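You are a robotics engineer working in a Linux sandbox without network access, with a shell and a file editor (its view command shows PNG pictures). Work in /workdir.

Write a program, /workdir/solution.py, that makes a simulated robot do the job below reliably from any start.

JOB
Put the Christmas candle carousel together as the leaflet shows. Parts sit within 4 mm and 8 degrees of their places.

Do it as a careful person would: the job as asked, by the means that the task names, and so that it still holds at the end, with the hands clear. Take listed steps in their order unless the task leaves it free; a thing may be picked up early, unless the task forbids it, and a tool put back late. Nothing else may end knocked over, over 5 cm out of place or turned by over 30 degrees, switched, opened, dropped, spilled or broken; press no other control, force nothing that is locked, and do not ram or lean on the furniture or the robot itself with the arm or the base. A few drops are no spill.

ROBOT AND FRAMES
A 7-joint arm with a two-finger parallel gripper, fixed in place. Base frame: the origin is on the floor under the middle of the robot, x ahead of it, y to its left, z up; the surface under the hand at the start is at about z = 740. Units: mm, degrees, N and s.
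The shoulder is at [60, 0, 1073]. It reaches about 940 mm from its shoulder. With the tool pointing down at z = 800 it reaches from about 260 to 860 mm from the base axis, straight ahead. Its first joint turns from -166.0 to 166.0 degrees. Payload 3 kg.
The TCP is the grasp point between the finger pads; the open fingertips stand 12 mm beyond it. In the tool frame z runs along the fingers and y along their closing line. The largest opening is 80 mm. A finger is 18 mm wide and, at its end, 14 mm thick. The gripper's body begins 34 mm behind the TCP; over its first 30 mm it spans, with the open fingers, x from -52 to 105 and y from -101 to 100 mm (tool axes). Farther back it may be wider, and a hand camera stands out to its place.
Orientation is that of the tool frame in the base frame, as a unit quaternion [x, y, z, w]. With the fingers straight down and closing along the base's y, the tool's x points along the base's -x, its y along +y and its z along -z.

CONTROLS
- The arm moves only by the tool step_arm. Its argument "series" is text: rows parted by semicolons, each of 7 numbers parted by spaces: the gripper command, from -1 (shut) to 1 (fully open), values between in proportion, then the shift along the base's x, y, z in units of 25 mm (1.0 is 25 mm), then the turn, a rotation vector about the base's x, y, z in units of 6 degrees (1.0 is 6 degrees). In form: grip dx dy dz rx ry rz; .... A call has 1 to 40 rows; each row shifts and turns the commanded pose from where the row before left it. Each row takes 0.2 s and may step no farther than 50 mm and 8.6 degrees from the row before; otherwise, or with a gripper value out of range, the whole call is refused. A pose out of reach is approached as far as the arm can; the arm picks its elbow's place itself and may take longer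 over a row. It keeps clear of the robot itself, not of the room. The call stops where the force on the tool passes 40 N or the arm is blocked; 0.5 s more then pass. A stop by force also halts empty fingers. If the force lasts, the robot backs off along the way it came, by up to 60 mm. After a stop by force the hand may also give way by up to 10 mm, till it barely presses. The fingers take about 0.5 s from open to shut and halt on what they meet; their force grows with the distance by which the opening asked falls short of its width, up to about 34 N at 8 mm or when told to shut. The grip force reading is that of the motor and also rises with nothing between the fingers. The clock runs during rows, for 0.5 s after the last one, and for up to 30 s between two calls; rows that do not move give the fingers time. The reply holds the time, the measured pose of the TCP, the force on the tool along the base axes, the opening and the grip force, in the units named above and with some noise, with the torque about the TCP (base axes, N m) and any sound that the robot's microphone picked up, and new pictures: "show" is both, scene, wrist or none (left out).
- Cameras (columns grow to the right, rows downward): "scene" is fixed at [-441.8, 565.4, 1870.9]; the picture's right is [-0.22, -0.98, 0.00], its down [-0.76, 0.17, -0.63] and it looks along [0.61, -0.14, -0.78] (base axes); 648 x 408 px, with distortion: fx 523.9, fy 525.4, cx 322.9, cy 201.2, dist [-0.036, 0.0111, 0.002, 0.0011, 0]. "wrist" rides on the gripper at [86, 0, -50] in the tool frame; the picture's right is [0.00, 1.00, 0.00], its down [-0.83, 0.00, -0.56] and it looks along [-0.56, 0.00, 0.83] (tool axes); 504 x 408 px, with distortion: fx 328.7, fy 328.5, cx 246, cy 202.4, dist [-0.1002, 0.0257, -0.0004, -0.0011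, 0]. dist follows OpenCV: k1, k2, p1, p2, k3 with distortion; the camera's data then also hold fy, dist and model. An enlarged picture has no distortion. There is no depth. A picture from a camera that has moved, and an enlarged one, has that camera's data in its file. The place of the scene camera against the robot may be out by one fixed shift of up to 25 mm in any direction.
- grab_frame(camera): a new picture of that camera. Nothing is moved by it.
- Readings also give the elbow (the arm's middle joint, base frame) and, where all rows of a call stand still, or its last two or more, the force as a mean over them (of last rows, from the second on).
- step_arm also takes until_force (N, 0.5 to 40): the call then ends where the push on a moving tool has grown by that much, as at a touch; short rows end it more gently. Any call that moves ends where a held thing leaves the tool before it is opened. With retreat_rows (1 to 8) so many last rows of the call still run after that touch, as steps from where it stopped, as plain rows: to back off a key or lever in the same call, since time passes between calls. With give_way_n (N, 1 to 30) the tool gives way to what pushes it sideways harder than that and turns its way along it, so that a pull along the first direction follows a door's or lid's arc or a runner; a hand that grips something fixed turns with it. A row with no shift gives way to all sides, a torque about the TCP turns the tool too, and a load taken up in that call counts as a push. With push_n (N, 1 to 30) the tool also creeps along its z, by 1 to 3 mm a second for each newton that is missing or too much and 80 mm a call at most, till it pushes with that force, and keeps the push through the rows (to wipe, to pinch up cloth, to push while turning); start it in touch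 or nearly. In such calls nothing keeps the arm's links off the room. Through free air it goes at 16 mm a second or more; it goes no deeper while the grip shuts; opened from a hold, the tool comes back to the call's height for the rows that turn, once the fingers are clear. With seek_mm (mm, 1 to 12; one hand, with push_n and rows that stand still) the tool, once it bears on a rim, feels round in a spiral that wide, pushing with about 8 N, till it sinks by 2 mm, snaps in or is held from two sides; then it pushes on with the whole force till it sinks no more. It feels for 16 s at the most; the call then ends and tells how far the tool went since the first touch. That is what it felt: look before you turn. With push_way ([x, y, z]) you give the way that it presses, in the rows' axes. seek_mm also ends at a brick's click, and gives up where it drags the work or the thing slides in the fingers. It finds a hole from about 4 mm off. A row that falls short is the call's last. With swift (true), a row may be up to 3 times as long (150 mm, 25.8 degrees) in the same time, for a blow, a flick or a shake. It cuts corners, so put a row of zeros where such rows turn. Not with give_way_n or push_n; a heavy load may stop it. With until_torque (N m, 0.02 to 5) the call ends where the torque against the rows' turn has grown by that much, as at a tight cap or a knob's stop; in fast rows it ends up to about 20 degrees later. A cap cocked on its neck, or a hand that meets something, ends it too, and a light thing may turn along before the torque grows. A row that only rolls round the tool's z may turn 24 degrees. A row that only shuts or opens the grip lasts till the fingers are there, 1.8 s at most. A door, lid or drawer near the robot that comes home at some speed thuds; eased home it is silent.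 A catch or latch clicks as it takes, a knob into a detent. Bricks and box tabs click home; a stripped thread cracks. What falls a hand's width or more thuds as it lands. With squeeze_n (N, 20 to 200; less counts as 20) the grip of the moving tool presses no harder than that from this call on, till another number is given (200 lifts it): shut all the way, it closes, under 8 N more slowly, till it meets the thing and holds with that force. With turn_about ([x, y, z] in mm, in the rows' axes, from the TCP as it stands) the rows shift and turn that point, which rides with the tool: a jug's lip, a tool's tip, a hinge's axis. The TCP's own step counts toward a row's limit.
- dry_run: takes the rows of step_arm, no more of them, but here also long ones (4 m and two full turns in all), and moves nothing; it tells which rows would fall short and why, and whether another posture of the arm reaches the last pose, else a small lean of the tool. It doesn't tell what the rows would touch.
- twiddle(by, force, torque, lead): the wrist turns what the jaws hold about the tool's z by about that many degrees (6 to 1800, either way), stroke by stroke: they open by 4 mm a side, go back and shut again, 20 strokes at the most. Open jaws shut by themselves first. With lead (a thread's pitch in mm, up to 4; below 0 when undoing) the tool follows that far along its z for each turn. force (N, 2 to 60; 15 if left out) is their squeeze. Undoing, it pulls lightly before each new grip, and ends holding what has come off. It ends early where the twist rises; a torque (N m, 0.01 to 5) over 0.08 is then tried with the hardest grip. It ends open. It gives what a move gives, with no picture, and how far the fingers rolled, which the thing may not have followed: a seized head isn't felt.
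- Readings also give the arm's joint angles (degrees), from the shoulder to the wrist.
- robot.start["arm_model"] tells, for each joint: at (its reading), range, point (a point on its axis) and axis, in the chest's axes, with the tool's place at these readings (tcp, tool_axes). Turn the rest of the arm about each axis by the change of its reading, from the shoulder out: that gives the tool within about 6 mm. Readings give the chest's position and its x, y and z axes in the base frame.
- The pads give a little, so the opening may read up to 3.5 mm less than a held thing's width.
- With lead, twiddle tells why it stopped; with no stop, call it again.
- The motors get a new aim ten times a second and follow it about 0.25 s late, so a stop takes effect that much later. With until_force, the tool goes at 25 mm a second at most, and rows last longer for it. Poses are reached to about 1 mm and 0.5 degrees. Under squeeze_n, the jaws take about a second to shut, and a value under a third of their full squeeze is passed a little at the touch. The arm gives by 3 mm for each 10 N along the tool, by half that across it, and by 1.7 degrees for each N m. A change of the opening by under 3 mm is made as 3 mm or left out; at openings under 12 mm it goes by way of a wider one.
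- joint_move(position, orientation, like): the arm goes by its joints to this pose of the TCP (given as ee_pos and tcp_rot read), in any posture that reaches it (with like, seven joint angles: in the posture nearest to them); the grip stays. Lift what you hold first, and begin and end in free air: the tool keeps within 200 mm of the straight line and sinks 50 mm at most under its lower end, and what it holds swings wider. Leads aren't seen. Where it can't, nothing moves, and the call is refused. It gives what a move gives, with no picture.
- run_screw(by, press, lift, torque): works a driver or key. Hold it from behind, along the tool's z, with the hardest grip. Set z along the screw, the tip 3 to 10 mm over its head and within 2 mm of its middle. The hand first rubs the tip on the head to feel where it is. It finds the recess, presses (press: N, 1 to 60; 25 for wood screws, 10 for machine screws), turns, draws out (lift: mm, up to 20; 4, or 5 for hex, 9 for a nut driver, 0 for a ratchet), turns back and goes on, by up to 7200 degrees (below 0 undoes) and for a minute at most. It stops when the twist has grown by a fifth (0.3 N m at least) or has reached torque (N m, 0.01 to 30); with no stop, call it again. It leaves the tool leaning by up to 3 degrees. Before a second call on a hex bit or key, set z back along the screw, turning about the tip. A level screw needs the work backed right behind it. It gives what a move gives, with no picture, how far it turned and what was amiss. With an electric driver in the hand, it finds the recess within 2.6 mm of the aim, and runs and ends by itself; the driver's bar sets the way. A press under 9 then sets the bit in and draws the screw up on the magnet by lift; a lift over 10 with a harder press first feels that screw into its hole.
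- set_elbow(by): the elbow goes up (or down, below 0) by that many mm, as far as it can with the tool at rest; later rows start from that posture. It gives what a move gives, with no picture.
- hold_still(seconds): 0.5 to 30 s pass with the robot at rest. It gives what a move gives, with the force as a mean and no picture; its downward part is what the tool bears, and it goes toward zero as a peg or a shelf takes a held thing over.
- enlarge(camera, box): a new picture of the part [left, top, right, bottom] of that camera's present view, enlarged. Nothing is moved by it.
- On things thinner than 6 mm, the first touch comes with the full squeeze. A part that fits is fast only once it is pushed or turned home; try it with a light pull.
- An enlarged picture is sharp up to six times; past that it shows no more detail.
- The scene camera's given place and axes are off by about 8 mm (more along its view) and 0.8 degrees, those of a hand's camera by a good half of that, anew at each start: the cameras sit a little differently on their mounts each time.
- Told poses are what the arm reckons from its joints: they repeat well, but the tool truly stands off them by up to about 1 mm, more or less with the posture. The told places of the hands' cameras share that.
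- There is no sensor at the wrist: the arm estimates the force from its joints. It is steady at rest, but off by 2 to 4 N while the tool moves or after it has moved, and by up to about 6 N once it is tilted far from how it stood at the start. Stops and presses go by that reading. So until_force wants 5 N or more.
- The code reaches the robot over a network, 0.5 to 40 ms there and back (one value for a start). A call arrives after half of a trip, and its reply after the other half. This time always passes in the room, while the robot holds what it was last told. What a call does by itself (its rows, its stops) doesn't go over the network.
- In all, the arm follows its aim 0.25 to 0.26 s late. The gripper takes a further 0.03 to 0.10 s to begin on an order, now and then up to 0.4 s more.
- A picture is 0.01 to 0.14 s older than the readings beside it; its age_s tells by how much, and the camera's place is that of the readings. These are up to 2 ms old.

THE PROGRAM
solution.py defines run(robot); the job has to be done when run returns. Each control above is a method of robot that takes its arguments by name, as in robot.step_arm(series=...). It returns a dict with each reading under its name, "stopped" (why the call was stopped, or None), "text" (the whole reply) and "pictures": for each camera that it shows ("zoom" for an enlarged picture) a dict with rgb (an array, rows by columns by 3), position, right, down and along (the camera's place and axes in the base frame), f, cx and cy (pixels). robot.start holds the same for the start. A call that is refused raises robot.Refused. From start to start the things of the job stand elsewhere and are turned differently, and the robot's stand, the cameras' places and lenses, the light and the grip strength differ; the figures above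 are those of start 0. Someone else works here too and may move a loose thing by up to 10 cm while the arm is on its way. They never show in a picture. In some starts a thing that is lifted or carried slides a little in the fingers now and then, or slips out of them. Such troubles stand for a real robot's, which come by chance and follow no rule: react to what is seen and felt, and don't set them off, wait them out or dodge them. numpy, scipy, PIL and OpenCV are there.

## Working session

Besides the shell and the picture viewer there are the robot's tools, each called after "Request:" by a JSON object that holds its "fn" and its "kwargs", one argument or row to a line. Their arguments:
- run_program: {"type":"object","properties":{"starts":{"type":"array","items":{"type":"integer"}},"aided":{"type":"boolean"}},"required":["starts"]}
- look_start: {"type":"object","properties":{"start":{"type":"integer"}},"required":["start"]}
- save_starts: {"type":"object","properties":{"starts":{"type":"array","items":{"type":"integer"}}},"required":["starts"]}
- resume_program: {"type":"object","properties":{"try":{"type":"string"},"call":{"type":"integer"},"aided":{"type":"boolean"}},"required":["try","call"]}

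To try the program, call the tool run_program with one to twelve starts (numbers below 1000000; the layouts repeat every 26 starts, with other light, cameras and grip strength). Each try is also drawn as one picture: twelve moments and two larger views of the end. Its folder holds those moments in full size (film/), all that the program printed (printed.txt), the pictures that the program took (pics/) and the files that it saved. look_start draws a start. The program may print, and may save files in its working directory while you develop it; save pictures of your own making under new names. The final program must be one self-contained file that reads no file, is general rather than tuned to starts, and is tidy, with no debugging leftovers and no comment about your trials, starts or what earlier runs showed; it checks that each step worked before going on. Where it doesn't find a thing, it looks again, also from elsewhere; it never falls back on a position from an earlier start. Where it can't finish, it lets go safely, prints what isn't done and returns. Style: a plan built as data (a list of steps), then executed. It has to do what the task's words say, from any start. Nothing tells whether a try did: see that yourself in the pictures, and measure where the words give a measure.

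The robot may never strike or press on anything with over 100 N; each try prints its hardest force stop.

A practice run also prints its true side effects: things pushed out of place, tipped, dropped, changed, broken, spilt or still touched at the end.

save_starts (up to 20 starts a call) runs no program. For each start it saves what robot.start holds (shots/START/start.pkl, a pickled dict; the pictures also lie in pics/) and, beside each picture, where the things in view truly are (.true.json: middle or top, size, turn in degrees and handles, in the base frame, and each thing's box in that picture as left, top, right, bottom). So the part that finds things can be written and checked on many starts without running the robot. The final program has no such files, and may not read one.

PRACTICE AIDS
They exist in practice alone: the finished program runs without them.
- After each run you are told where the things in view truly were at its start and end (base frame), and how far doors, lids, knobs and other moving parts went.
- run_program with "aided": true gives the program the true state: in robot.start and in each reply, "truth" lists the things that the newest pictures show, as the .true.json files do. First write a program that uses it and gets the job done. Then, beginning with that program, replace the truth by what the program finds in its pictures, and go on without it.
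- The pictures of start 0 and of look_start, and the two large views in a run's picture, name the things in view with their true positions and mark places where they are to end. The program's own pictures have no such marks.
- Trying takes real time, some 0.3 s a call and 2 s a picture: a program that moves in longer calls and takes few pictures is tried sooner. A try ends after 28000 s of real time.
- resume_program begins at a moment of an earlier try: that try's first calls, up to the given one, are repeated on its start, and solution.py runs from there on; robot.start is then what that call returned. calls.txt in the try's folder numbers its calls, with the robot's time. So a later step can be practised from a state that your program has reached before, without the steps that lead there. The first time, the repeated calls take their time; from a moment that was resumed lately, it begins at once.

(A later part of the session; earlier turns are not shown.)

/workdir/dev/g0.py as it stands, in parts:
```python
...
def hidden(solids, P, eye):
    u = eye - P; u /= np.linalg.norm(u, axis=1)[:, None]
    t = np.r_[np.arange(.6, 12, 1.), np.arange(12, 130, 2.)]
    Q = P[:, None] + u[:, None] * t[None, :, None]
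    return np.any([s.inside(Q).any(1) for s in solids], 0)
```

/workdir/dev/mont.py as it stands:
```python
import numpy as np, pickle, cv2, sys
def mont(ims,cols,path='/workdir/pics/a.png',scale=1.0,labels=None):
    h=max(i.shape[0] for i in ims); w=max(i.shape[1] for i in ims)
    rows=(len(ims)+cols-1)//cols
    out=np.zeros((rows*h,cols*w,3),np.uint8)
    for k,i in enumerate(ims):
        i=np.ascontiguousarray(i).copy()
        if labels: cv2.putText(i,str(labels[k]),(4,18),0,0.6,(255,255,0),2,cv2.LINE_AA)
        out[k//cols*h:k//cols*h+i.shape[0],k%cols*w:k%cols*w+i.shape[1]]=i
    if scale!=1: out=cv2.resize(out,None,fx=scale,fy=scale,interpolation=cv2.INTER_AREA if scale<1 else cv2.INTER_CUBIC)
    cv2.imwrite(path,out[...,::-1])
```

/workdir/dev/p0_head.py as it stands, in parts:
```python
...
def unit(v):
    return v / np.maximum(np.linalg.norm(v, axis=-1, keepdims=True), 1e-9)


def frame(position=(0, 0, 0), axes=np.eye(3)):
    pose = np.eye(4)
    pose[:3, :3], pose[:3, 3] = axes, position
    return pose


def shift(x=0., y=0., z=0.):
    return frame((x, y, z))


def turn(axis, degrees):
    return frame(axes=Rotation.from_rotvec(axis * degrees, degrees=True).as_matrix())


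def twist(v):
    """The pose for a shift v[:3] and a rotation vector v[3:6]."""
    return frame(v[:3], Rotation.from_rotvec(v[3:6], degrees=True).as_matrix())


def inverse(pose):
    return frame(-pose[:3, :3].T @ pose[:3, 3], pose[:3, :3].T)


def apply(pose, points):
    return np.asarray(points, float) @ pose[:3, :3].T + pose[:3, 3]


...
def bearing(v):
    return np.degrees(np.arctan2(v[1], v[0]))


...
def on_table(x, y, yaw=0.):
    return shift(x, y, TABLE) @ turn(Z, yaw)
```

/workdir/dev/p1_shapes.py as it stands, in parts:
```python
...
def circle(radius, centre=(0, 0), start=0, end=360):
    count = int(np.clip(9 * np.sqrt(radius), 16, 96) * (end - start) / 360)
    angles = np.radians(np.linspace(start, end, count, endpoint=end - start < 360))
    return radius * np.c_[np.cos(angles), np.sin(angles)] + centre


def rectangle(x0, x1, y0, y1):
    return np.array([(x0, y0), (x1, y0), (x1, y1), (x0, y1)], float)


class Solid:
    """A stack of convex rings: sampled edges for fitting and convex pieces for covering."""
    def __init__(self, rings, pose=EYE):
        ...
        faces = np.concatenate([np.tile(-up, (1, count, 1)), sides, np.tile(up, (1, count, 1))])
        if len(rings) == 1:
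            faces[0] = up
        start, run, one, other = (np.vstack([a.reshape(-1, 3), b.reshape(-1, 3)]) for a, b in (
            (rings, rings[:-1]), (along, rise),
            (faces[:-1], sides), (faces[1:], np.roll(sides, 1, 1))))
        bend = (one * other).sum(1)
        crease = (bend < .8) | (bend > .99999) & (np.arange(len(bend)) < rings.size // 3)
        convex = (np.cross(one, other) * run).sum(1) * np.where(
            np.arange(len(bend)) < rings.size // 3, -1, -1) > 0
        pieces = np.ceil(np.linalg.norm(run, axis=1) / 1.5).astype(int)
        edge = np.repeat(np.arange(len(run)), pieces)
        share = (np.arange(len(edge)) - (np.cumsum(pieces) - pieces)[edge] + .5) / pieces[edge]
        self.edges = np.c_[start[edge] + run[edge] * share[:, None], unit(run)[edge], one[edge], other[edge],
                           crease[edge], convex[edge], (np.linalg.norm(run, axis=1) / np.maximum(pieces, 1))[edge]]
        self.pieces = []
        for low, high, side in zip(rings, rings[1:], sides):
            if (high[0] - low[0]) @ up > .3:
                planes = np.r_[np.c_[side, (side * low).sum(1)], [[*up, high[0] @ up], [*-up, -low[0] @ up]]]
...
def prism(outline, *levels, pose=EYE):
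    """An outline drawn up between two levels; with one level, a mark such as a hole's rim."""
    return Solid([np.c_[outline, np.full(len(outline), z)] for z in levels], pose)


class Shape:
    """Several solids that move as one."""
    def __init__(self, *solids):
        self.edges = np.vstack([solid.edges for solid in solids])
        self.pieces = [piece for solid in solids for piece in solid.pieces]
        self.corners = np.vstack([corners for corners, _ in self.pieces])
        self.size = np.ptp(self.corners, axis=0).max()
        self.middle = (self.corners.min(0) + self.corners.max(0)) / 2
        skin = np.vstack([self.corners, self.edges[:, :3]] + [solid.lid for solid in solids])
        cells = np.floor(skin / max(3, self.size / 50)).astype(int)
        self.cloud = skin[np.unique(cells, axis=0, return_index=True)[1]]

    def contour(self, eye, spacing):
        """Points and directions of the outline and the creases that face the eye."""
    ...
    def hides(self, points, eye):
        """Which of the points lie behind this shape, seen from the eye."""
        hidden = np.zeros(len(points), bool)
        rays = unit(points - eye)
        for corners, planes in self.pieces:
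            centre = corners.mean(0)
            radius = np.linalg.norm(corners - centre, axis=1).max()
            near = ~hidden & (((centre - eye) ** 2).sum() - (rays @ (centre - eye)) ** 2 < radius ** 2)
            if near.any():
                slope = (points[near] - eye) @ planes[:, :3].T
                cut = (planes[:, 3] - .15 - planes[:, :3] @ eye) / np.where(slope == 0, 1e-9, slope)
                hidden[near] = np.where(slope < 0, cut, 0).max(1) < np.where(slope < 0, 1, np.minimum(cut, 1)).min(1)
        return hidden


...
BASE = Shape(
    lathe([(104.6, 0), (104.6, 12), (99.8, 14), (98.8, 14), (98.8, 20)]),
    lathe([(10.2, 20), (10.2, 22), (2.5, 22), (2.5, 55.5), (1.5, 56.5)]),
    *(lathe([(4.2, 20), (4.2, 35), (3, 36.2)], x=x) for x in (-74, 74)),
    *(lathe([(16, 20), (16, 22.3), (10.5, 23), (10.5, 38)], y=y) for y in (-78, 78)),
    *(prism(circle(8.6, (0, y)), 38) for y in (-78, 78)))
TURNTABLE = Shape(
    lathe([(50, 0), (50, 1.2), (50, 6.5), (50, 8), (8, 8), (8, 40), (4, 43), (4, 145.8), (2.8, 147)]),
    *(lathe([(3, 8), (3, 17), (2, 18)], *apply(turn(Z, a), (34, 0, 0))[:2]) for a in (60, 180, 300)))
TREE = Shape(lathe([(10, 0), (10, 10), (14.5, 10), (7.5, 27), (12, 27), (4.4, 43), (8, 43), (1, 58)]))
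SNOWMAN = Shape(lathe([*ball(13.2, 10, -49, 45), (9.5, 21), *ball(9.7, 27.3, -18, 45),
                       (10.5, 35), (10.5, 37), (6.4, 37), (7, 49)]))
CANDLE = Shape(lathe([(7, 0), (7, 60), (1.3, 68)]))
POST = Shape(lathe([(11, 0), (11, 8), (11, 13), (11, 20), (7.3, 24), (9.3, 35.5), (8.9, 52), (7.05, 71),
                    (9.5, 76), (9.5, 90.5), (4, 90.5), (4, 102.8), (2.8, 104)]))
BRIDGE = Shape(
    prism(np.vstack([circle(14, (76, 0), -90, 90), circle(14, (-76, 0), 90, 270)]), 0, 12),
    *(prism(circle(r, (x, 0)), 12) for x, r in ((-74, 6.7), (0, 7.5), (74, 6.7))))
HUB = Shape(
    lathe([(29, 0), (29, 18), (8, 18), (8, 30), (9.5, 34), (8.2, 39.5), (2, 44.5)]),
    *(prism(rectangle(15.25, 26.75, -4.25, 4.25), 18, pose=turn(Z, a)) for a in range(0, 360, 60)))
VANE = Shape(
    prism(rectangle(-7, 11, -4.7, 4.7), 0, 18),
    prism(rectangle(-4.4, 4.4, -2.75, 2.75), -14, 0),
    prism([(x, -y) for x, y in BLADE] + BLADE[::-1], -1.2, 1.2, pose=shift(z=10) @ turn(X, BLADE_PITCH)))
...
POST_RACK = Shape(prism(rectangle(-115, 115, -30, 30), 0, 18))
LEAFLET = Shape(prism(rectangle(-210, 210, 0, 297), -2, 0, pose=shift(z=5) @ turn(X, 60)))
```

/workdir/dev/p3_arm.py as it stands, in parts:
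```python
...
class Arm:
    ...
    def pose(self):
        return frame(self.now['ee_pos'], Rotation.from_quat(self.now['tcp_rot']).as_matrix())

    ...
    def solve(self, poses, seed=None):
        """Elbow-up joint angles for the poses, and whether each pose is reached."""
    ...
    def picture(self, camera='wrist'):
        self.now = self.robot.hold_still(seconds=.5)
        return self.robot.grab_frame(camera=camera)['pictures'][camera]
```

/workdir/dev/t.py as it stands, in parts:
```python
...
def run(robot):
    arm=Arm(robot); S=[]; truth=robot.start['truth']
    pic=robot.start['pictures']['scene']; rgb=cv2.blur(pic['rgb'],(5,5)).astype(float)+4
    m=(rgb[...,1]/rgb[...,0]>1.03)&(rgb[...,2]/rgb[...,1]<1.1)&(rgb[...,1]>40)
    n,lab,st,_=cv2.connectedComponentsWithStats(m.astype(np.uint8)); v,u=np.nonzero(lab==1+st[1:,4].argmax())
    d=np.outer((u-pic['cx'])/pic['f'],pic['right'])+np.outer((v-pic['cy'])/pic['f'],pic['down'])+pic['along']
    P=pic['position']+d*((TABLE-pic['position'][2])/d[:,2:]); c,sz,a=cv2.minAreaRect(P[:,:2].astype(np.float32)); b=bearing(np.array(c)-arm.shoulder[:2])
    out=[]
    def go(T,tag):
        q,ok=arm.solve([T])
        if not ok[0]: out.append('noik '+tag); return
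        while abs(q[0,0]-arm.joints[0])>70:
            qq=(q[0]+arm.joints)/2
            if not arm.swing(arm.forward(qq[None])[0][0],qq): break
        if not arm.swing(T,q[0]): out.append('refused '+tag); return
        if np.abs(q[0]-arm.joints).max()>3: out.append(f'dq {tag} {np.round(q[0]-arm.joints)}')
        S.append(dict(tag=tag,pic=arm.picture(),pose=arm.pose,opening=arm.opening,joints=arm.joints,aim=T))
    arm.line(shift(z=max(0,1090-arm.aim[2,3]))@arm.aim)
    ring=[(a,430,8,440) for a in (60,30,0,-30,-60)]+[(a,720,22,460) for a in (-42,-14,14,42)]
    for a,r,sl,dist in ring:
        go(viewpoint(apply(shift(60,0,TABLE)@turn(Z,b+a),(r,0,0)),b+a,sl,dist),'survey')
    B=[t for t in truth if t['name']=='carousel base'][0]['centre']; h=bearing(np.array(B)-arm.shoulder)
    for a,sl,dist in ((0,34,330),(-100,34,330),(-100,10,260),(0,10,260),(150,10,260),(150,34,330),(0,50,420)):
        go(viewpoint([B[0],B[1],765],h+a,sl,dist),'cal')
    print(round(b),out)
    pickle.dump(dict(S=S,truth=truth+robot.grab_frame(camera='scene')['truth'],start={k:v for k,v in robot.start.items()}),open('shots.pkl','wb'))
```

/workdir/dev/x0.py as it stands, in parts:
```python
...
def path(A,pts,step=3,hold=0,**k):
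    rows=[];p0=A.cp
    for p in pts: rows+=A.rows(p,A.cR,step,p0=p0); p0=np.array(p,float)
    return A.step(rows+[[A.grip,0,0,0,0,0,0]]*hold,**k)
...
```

View /workdir/pics/a.png

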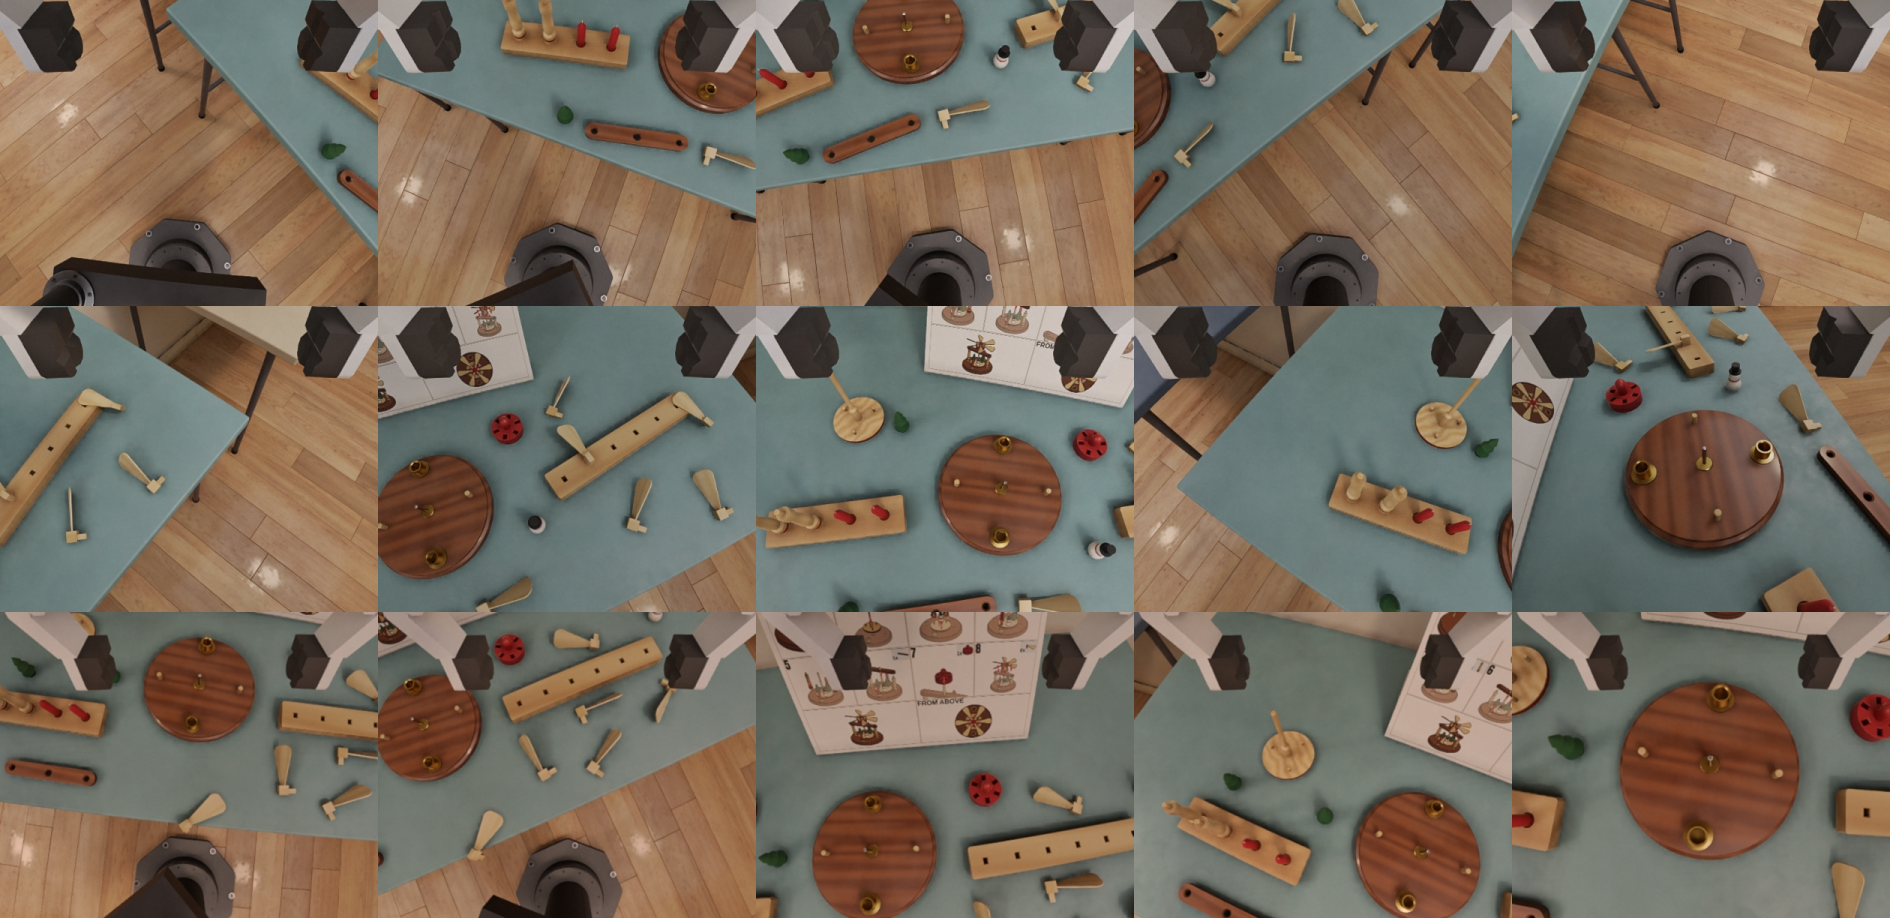

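```bash
cd /workdir/dev; python3 - <<'EOF'
s=open('p1_shapes.py').read()
s=s.replace("""        convex = (np.cross(one, other) * run).sum(1) * np.where(
            np.arange(len(bend)) < rings.size // 3, -1, -1) > 0
""","""        convex = (np.cross(other, one) * run).sum(1) > 0
""")
s=s.replace("""        rays = unit(points - eye)
        for corners, planes in self.pieces:
            centre = corners.mean(0)
            radius = np.linalg.norm(corners - centre, axis=1).max()
            near = ~hidden & (((centre - eye) ** 2).sum() - (rays @ (centre - eye)) ** 2 < radius ** 2)
            if near.any():
                slope = (points[near] - eye) @ planes[:, :3].T
                cut = (planes[:, 3] - .15 - planes[:, :3] @ eye) / np.where(slope == 0, 1e-9, slope)
                hidden[near] = np.where(slope < 0, cut, 0).max(1) < np.where(slope < 0, 1, np.minimum(cut, 1)).min(1)
        return hidden
""","""        centres = self.centres - eye
        near = (centres ** 2).sum(1) - (unit(points - eye) @ centres.T) ** 2 < self.radii ** 2
        for i in np.flatnonzero(near.any(0)):
            planes = self.pieces[i][1]
            slope = (points[near[:, i]] - eye) @ planes[:, :3].T
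            cut = (planes[:, 3] - .15 - planes[:, :3] @ eye) / np.where(slope == 0, 1e-9, slope)
            hidden[near[:, i]] |= np.where(slope < 0, cut, 0).max(1) < np.where(slope < 0, 1, cut).min(1, initial=1)
        return hidden

    def paint(self, size, project):
        \"\"\"The silhouette as a mask; `project` takes the shape's points to pixels.\"\"\"
        mask = np.zeros(size, np.uint8)
        pixels = np.clip(project(self.corners) * 8, -3e4, 3e4).round().astype(np.int32)
        for piece in np.split(pixels, self.breaks):
            cv2.fillConvexPoly(mask, cv2.convexHull(piece), 1, shift=3)
        return mask
""")
s=s.replace("""        self.size = np.ptp""","""        self.breaks = np.cumsum([len(corners) for corners, _ in self.pieces])[:-1]
        self.centres = np.array([corners.mean(0) for corners, _ in self.pieces])
        self.radii = np.array([np.linalg.norm(c - c.mean(0), axis=1).max() for c, _ in self.pieces])
        self.size = np.ptp""")
s=s.replace("LEAFLET = Shape(prism(rectangle(-210, 210, 0, 297), -2, 0, pose=shift(z=5) @ turn(X, 60)))\n","""LEAFLET = Shape(prism(rectangle(-210, 210, 0, 297), -2, 0, pose=shift(z=5) @ turn(X, 60)))
FINGER = Shape(prism(rectangle(-9, 9, 0, 14), -7, 12.5),
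               Solid([np.c_[rectangle(-11, 11, 10, 27), np.full(4, -34)], np.c_[rectangle(-9, 9, 2, 16), np.full(4, -7)]]))
""")
open('p1_shapes.py','w').write(s)
EOF
cat > p2_see.py <<'EOF'
# ---------------------------------------------------------------- pictures

def sample(image, pixels, how=cv2.INTER_LINEAR):
    return cv2.remap(image, np.float32(pixels), None, how, borderMode=cv2.BORDER_CONSTANT)


class View:
    """A picture without distortion, with the poses of its camera and of the fingers."""

    def __init__(self, picture, tool, opening):
        axes = Rotation.from_matrix(np.c_[picture['right'], picture['down'], picture['along']]).as_matrix()
        self.pose, self.tool = frame(picture['position'], axes), tool
        self.fingers = [(FINGER, tool @ turn(Z, side) @ shift(y=opening / 2)) for side in (0, 180)]
        self.focal, self.centre = picture['f'], np.array([picture['cx'], picture['cy']])
        lens = np.array([[self.focal, 0, picture['cx']], [0, self.focal, picture['cy']], [0, 0, 1]])
        true_lens = lens.copy()
        true_lens[1, 1] = picture.get('fy', self.focal)
        self.rgb = cv2.undistort(np.ascontiguousarray(picture['rgb']), true_lens,
                                 np.asarray(picture.get('dist', np.zeros(5)), float), None, lens)
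        self.size = self.rgb.shape[:2]
        self.soft = cv2.GaussianBlur(20 * np.sqrt(self.rgb + np.float32(8)), (0, 0), .9)

    @property
    def eye(self):
        return self.pose[:3, 3]

    def pixels(self, points):
        """Projects points that are given in the camera's frame."""
        return points[..., :2] / np.maximum(points[..., 2:], 1) * self.focal + self.centre

    def project(self, points):
        return self.pixels(apply(inverse(self.pose), points))

    def holds(self, pixels, margin=3):
        return ((pixels > margin) & (pixels < np.array(self.size[::-1]) - 1 - margin)).all(-1)

    def mask(self, shape, pose):
        return shape.paint(self.size, lambda points: self.project(apply(pose, points)))

    def outline(self, shape, pose, cover):
        """Points and directions, in the shape's frame, of its edges that nothing covers."""
        eye = apply(inverse(pose), self.eye)
        points, runs = shape.contour(eye, 3 * np.linalg.norm(eye - shape.middle) / self.focal)
        seen = self.holds(self.project(apply(pose, points)))
        points, runs = points[seen], runs[seen]
        seen = ~shape.hides(points, eye)
        for other, where in [*cover, *self.fingers]:
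            seen &= ~other.hides(apply(inverse(where) @ pose, points), apply(inverse(where), self.eye))
        return points[seen], runs[seen]

    def edges_near(self, pixels, normals, reach):
        """Offsets along the normals to the likeliest edges, and the strengths of those."""
        steps = np.arange(-reach - 1.5, reach + 1.6, .5)
        line = pixels[:, None] + steps[:, None] * normals[:, None]
        aside = normals[:, None, ::-1] * (-1.5, 1.5)
        profile = sum(cv2.remap(self.soft, np.float32(line + k * aside), None, cv2.INTER_CUBIC,
                                borderMode=cv2.BORDER_REPLICATE) for k in (-1, 0, 1)) / 3
        slope = np.linalg.norm(profile[:, 2:] - profile[:, :-2], axis=2)
        before, here, after, steps = slope[:, :-2], slope[:, 1:-1], slope[:, 2:], steps[2:-2]
        merit = ((here >= before) & (here > after)) * here / (here + 2 * reach + 4) * np.exp(-(steps / reach) ** 2)
        best = np.arange(len(pixels)), merit.argmax(1)
        bend = np.minimum(before[best] - 2 * here[best] + after[best], -1e-6)
        found = merit[best] > 0
        return found * (steps[best[1]] + .25 * (before[best] - after[best]) / bend), found * here[best]


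Fit = namedtuple('Fit', 'pose support count mount moved')


def normals_of(view, placed, points, runs):
    pixels = view.pixels(apply(placed, points))
    return pixels, unit(view.pixels(apply(placed, points + .1 * runs)) - pixels)[:, ::-1] * (-1, 1)


def refine(shape, pose, views, spread, cover=(), pivot=None, start=None, reaches=(6, 4, 3, 2)):
    """Fits a shape's edges to pictures.

    `spread` is how far the pose may be off along and about the axes of `pivot`; six further numbers
    tell the same of the camera on its mount. `support` is the share of the edges that were found.
    """
    pivot = shift(*apply(pose, shape.middle)) if pivot is None else pivot
    spread = np.r_[spread, np.zeros(12 - len(spread))]
    free, rest = np.flatnonzero(spread), inverse(pivot) @ pose
    moved = np.zeros(12) if start is None else start.copy()
    for reach in reaches:
        rows, offsets, weights = [np.zeros((0, len(free)))], [[]], [[]]
        for view in views:
            def placed(x):
                return inverse(view.pose @ twist(x[6:])) @ pivot @ twist(x[:6]) @ rest
            points, runs = view.outline(shape, view.pose @ placed(moved), cover)
            if len(points):
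                pixels, normals = normals_of(view, placed(moved), points, runs)
                offset, strength = view.edges_near(pixels, normals, reach)
                rows.append(np.transpose([
                    ((view.pixels(apply(placed(moved + .01 * np.eye(12)[i]), points)) - pixels) * normals).sum(1) / .01
                    for i in free]))
                offsets.append(offset)
                weights.append(strength ** 2 / (strength ** 2 + 16))
        rows, offsets, weights = np.vstack(rows), np.concatenate(offsets), np.concatenate(weights)
        step = np.zeros(len(free))
        for scale in (reach, reach / 2, reach / 3, reach / 3):
            trust = weights / (1 + ((offsets - rows @ step) / scale) ** 2) ** 2 / scale ** 2 / 3
            step = np.linalg.solve(rows.T * trust @ rows + np.diag(spread[free] ** -2.),
                                   rows.T * trust @ offsets - moved[free] / spread[free] ** 2)
        moved[free] += step
    support = (weights * np.exp(-(offsets - rows @ step) ** 2 / 1.5)).sum() / (len(weights) + 2)
    return Fit(pivot @ twist(moved[:6]) @ rest, support, len(weights), twist(moved[6:]), moved)


EOF
cat > lib.py <<'EOF'
import pickle, time, sys, os
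from mont import mont
_D=os.path.dirname(os.path.abspath(__file__))
for _f in ('p0_head','p1_shapes','p2_see','p3_arm','p4_world','p5_plan','p6_job'):
    if os.path.exists(f'{_D}/{_f}.py'): exec(compile(open(f'{_D}/{_f}.py').read(),f'{_D}/{_f}.py','exec'))
np.set_printoptions(precision=2,suppress=True,linewidth=200)
def draw(view,items,k=2,cover=True):
    im=cv2.resize(view.rgb,None,fx=k,fy=k,interpolation=cv2.INTER_CUBIC)
    for i,(s,p) in enumerate(items):
        P,_=view.outline(s,p,[c for j,c in enumerate(items) if j!=i] if cover else [])
        for u in view.project(apply(p,P)): cv2.circle(im,tuple(np.round((u+.5)*k-.5).astype(int)),1 if k>1.5 else 0,[(0,255,0),(255,0,255),(0,255,255),(255,255,0)][i%4],-1)
    return im
def load(s):
    d=pickle.load(open(f'/workdir/runs/014_start{s}/shots.pkl','rb')); T=[]
    for t in d['truth']:
        if not any(u['centre']==t['centre'] for u in T): T.append(t)
    return d,T,[View(x['pic'],x['pose'],x['opening']) for x in d['S']]
EOF
cat > c_test.py <<'EOF'
from lib import *
out={}; ims=[]
for s in (0,3,5,10,12,17,22,24):
    d,T,V=load(s); b=T[0]; C=[v for v,x in zip(V,d['S']) if x['tag']=='cal']; t=time.time()
    P=on_table(b['centre'][0]+5,b['centre'][1]-5,b['yaw']+2); sp=[10,10,.5,0,0,4,6,6,12,.6,.6,.6]
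    fits=[refine(BASE,P,C[:3],sp,start=np.eye(12)[8]*z,reaches=(16,10,6,4)) for z in (-12,0,12)]
    f=refine(BASE,P,C,sp,start=max(fits,key=lambda f:f.support).moved,reaches=(6,4,3,3,2,2))
    print(s,[round(g.support,2) for g in fits],round(f.support,2),f.moved[6:],f.pose[:3,3]-[*b['centre'][:2],740],round(bearing(f.pose[:3,0])-b['yaw'],1),round(time.time()-t,1))
    out[s]=f.mount
    for v in V: v.pose=v.pose@f.mount
    v=C[0]; fg=v.fingers; v.fingers=[]; ims.append(draw(v,[(BASE,f.pose)]+fg)[240:])
pickle.dump(out,open('mounts.pkl','wb')); mont(ims[:6],2,scale=.9)
EOF
python3 c_test.py
```

```text
0 [np.float64(0.71), np.float64(0.71), np.float64(0.71)] 0.74 [ 1.22 -0.42 -8.38  0.22 -0.63 -0.14] [-0.49  0.71  0.15] -0.4 0.5
3 [np.float64(0.7), np.float64(0.7), np.float64(0.69)] 0.73 [  4.37  -2.83 -10.19   0.07  -0.03   0.55] [ 0.1  -0.67 -0.05] 0.2 0.5
5 [np.float64(0.71), np.float64(0.71), np.float64(0.71)] 0.74 [-2.71 -0.27 -0.2  -0.2   0.54  0.03] [-0.26  0.08  0.07] 0.5 0.5
10 [np.float64(0.51), np.float64(0.71), np.float64(0.72)] 0.75 [-1.91  2.56 14.47 -0.01  0.16 -0.2 ] [-0.55  0.41 -0.29] 0.6 0.5
12 [np.float64(0.7), np.float64(0.7), np.float64(0.7)] 0.73 [ 1.13  4.69  3.14  0.2   0.38 -0.  ] [-0.15 -0.01  0.57] 0.0 0.5
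17 [np.float64(0.73), np.float64(0.73), np.float64(0.73)] 0.75 [ 1.68 -1.09 -2.15  0.18  0.04  0.5 ] [-0.95  0.55  0.14] 0.1 0.5
22 [np.float64(0.69), np.float64(0.69), np.float64(0.68)] 0.71 [-0.78 -0.45  2.74  0.01  0.5   0.51] [-0.64  0.54 -0.17] -0.1 0.5
24 [np.float64(0.74), np.float64(0.74), np.float64(0.74)] 0.76 [ 1.06 -4.22  4.43  0.09  0.11  0.29] [-0.83 -1.19 -0.17] -0.4 0.5
```

View /workdir/pics/a.png

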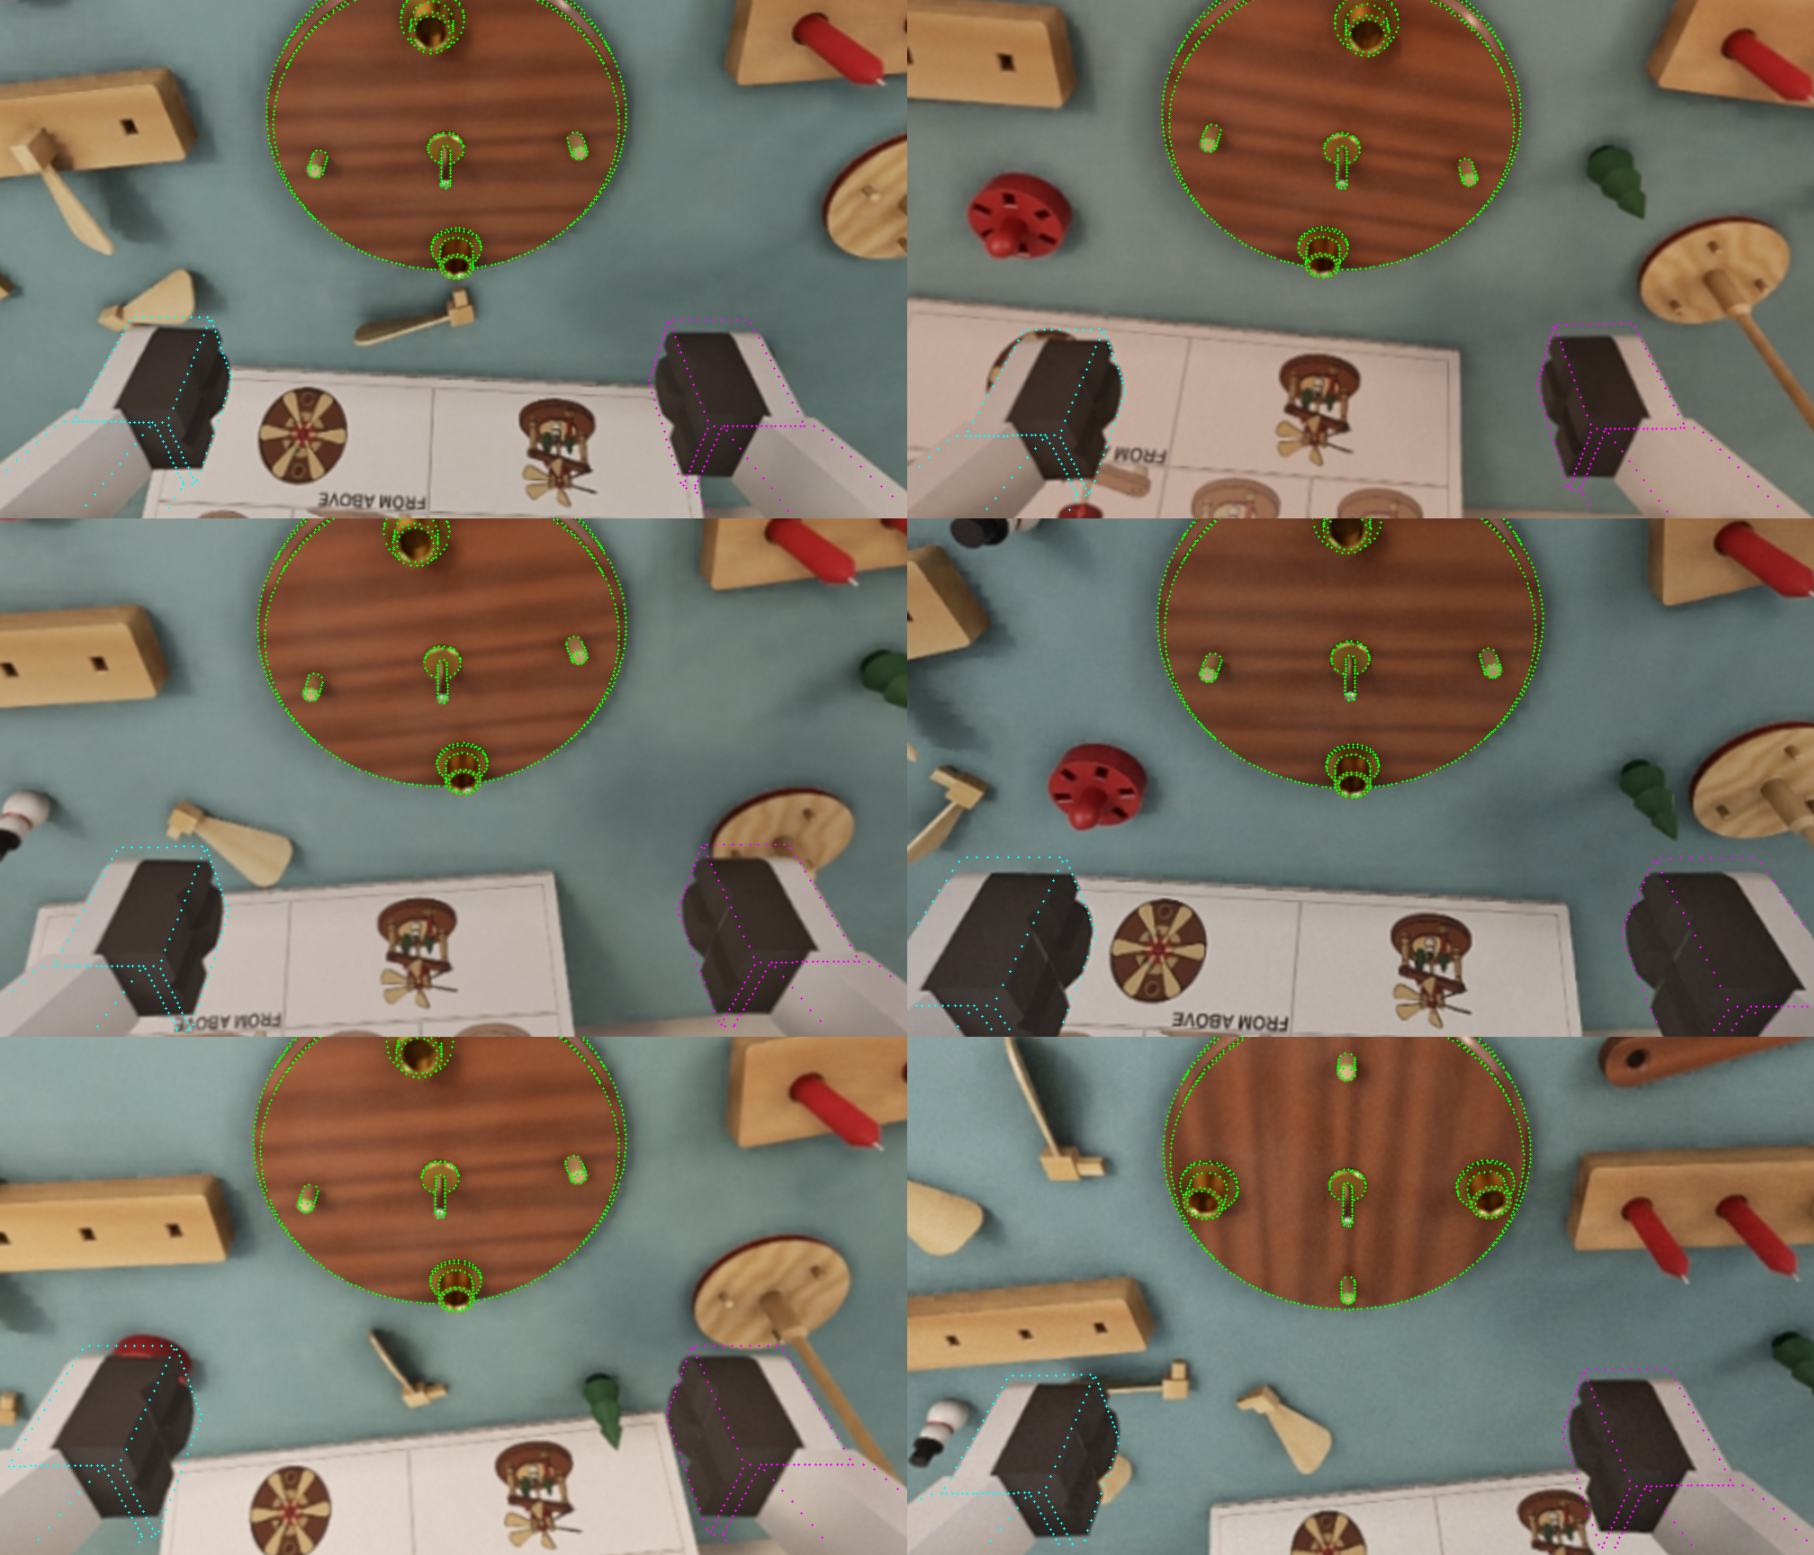

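```bash
cd /workdir/dev; cat >> lib.py <<'EOF'
SH={'carousel base':(BASE,28.3),'carousel turntable':(TURNTABLE,73.5),'wooden tree':(TREE,29),'wooden snowman':(SNOWMAN,24.5),'carousel post':(POST,52),'carousel candle':(CANDLE,35),'carousel bridge':(BRIDGE,6),'fan hub':(HUB,22.3),'fan vane':(VANE,0)}
def truth_pose(t):
    sh,h=SH[t['name']]
    if sh is not VANE: return sh,shift(*t['centre'])@turn(Z,t['yaw'])@shift(z=-h)
    a=t['tilt']; R=turn(Y,-9.2)@turn(X,-90) if a>85 else turn(Y,-6.6)@turn(X,-79.7) if a>60 else turn(X,-28) if a>15 else turn(Y,a)
    return sh,shift(*t['centre'])@turn(Z,t['yaw'])@R@shift(-37.5,0,-2.5)
EOF
cat > col.py <<'EOF'
from lib import *
M=pickle.load(open('mounts.pkl','rb')); F={}
def feat(rgb):
    L=np.log(cv2.GaussianBlur(rgb.astype(np.float32),(0,0),.8)+6); return np.dstack([L[...,0]-L[...,1],L[...,2]-L[...,1],L[...,1]])
for s in M:
    d,T,V=load(s); tabs=[]
    for v in V:
        v.pose=v.pose@M[s]; f=feat(v.rgb); m=(f[...,0]<-.02)&(abs(f[...,1])<.15)&(f[...,2]>3.7)
        if m.mean()<.1: continue
        tab=np.median(f[m],0); tabs.append(tab); f=f-tab
        ms=[(t['name'],v.mask(*truth_pose(t))) for t in T]; fg=cv2.dilate(sum(v.mask(*x) for x in v.fingers),np.ones((9,9))); al=sum(m for _,m in ms)+fg
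        for n,k in ms:
            k=cv2.erode(k*(al==1),np.ones((3,3)))>0; F.setdefault(n,[]).append(f[k])
        k=(cv2.dilate(sum(m for n,m in ms if n[-4:] in('vane',' hub','base')),np.ones((17,17)))>0)&(cv2.dilate(al,np.ones((7,7)))==0); F.setdefault('near',[]).append(f[k])
        F.setdefault('table',[]).append(f[cv2.erode(cv2.morphologyEx(m.astype(np.uint8),cv2.MORPH_CLOSE,np.ones((7,7))),np.ones((7,7)))>0][::20])
    print(s,np.mean(tabs,0),np.std(tabs,0))
ims=[]
for n,a in F.items():
    a=np.vstack(a); print(n,len(a),*[np.percentile(a[:,i],[2,16,50,84,98]) for i in range(3)])
    for i,j,r in ((0,1,[[-.8,2],[-1.2,.5]]),(0,2,[[-.8,2],[-2.2,1]])):
        H=np.histogram2d(a[:,i],a[:,j],[140,100],r)[0].T[::-1]; im=np.uint8(255*(H/H.max())**.35); im=cv2.resize(np.dstack([im]*3),None,fx=2,fy=2,interpolation=0)
        for g in (0,.5,1,1.5): im[:,int((g+.8)*100),0]=160
        for g in np.arange(-2,1,.5): 
            y=int((r[1][1]-g)/(r[1][1]-r[1][0])*200)
            if 0<=y<200: im[y,:,2 if g else 1]=160
        ims.append(im)
mont(ims,6,labels=[n for n in F for _ in (0,1)])
EOF
python3 col.py
```

```text
0 [-0.14 -0.03  4.87] [0.01 0.   0.06]
3 [-0.06 -0.07  4.82] [0.01 0.   0.05]
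5 [-0.12 -0.03  4.95] [0.01 0.   0.03]
10 [-0.15 -0.02  4.85] [0.01 0.   0.05]
12 [-0.13 -0.04  4.97] [0.01 0.   0.06]
17 [-0.15 -0.02  4.95] [0.01 0.   0.04]
22 [-0.13 -0.03  4.82] [0.01 0.   0.06]
24 [-0.13 -0.04  4.84] [0.01 0.   0.06]
carousel base 2627912 [0.39 0.52 0.63 0.68 0.73] [-0.88 -0.4  -0.32 -0.21 -0.1 ] [-1.1  -0.76 -0.59 -0.4  -0.12]
carousel turntable 140649 [0.26 0.32 0.36 0.42 0.7 ] [-0.48 -0.4  -0.35 -0.29 -0.18] [-1.09 -0.18  0.04  0.15  0.23]
wooden tree 50660 [-0.36 -0.32 -0.26 -0.17 -0.06] [-0.52 -0.49 -0.44 -0.33 -0.12] [-1.25 -0.98 -0.71 -0.54 -0.32]
wooden snowman 24224 [0.07 0.18 0.22 0.27 0.4 ] [-0.12 -0.08 -0.04 -0.01  0.02] [-1.88 -1.25 -0.27  0.16  0.34]
carousel post 50570 [0.27 0.35 0.4  0.45 0.72] [-0.5  -0.43 -0.37 -0.32 -0.21] [-0.87 -0.29 -0.07  0.07  0.21]
carousel candle 50750 [0.44 0.84 1.42 1.55 1.61] [-0.46 -0.34 -0.12 -0.02  0.01] [-1.85 -1.53 -1.29 -0.73 -0.13]
carousel bridge 194905 [0.27 0.48 0.62 0.69 0.75] [-0.46 -0.4  -0.31 -0.16 -0.07] [-1.84 -0.86 -0.56 -0.34 -0.02]
fan hub 96333 [0.45 0.88 1.25 1.43 1.8 ] [-0.08 -0.04 -0.01  0.01  0.02] [-2.58 -1.64 -1.16 -0.76 -0.18]
fan vane 193970 [0.18 0.25 0.28 0.34 0.42] [-0.42 -0.34 -0.27 -0.2  -0.12] [-0.76 -0.18  0.12  0.25  0.33]
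near 691868 [-0.03 -0.01  0.    0.03  0.33] [-0.27 -0.01 -0.    0.01  0.02] [-0.73 -0.28 -0.07  0.05  0.15]
table 539215 [-0.03 -0.01 -0.    0.02  0.06] [-0.02 -0.01  0.    0.01  0.02] [-0.34 -0.1   0.01  0.09  0.17]
```

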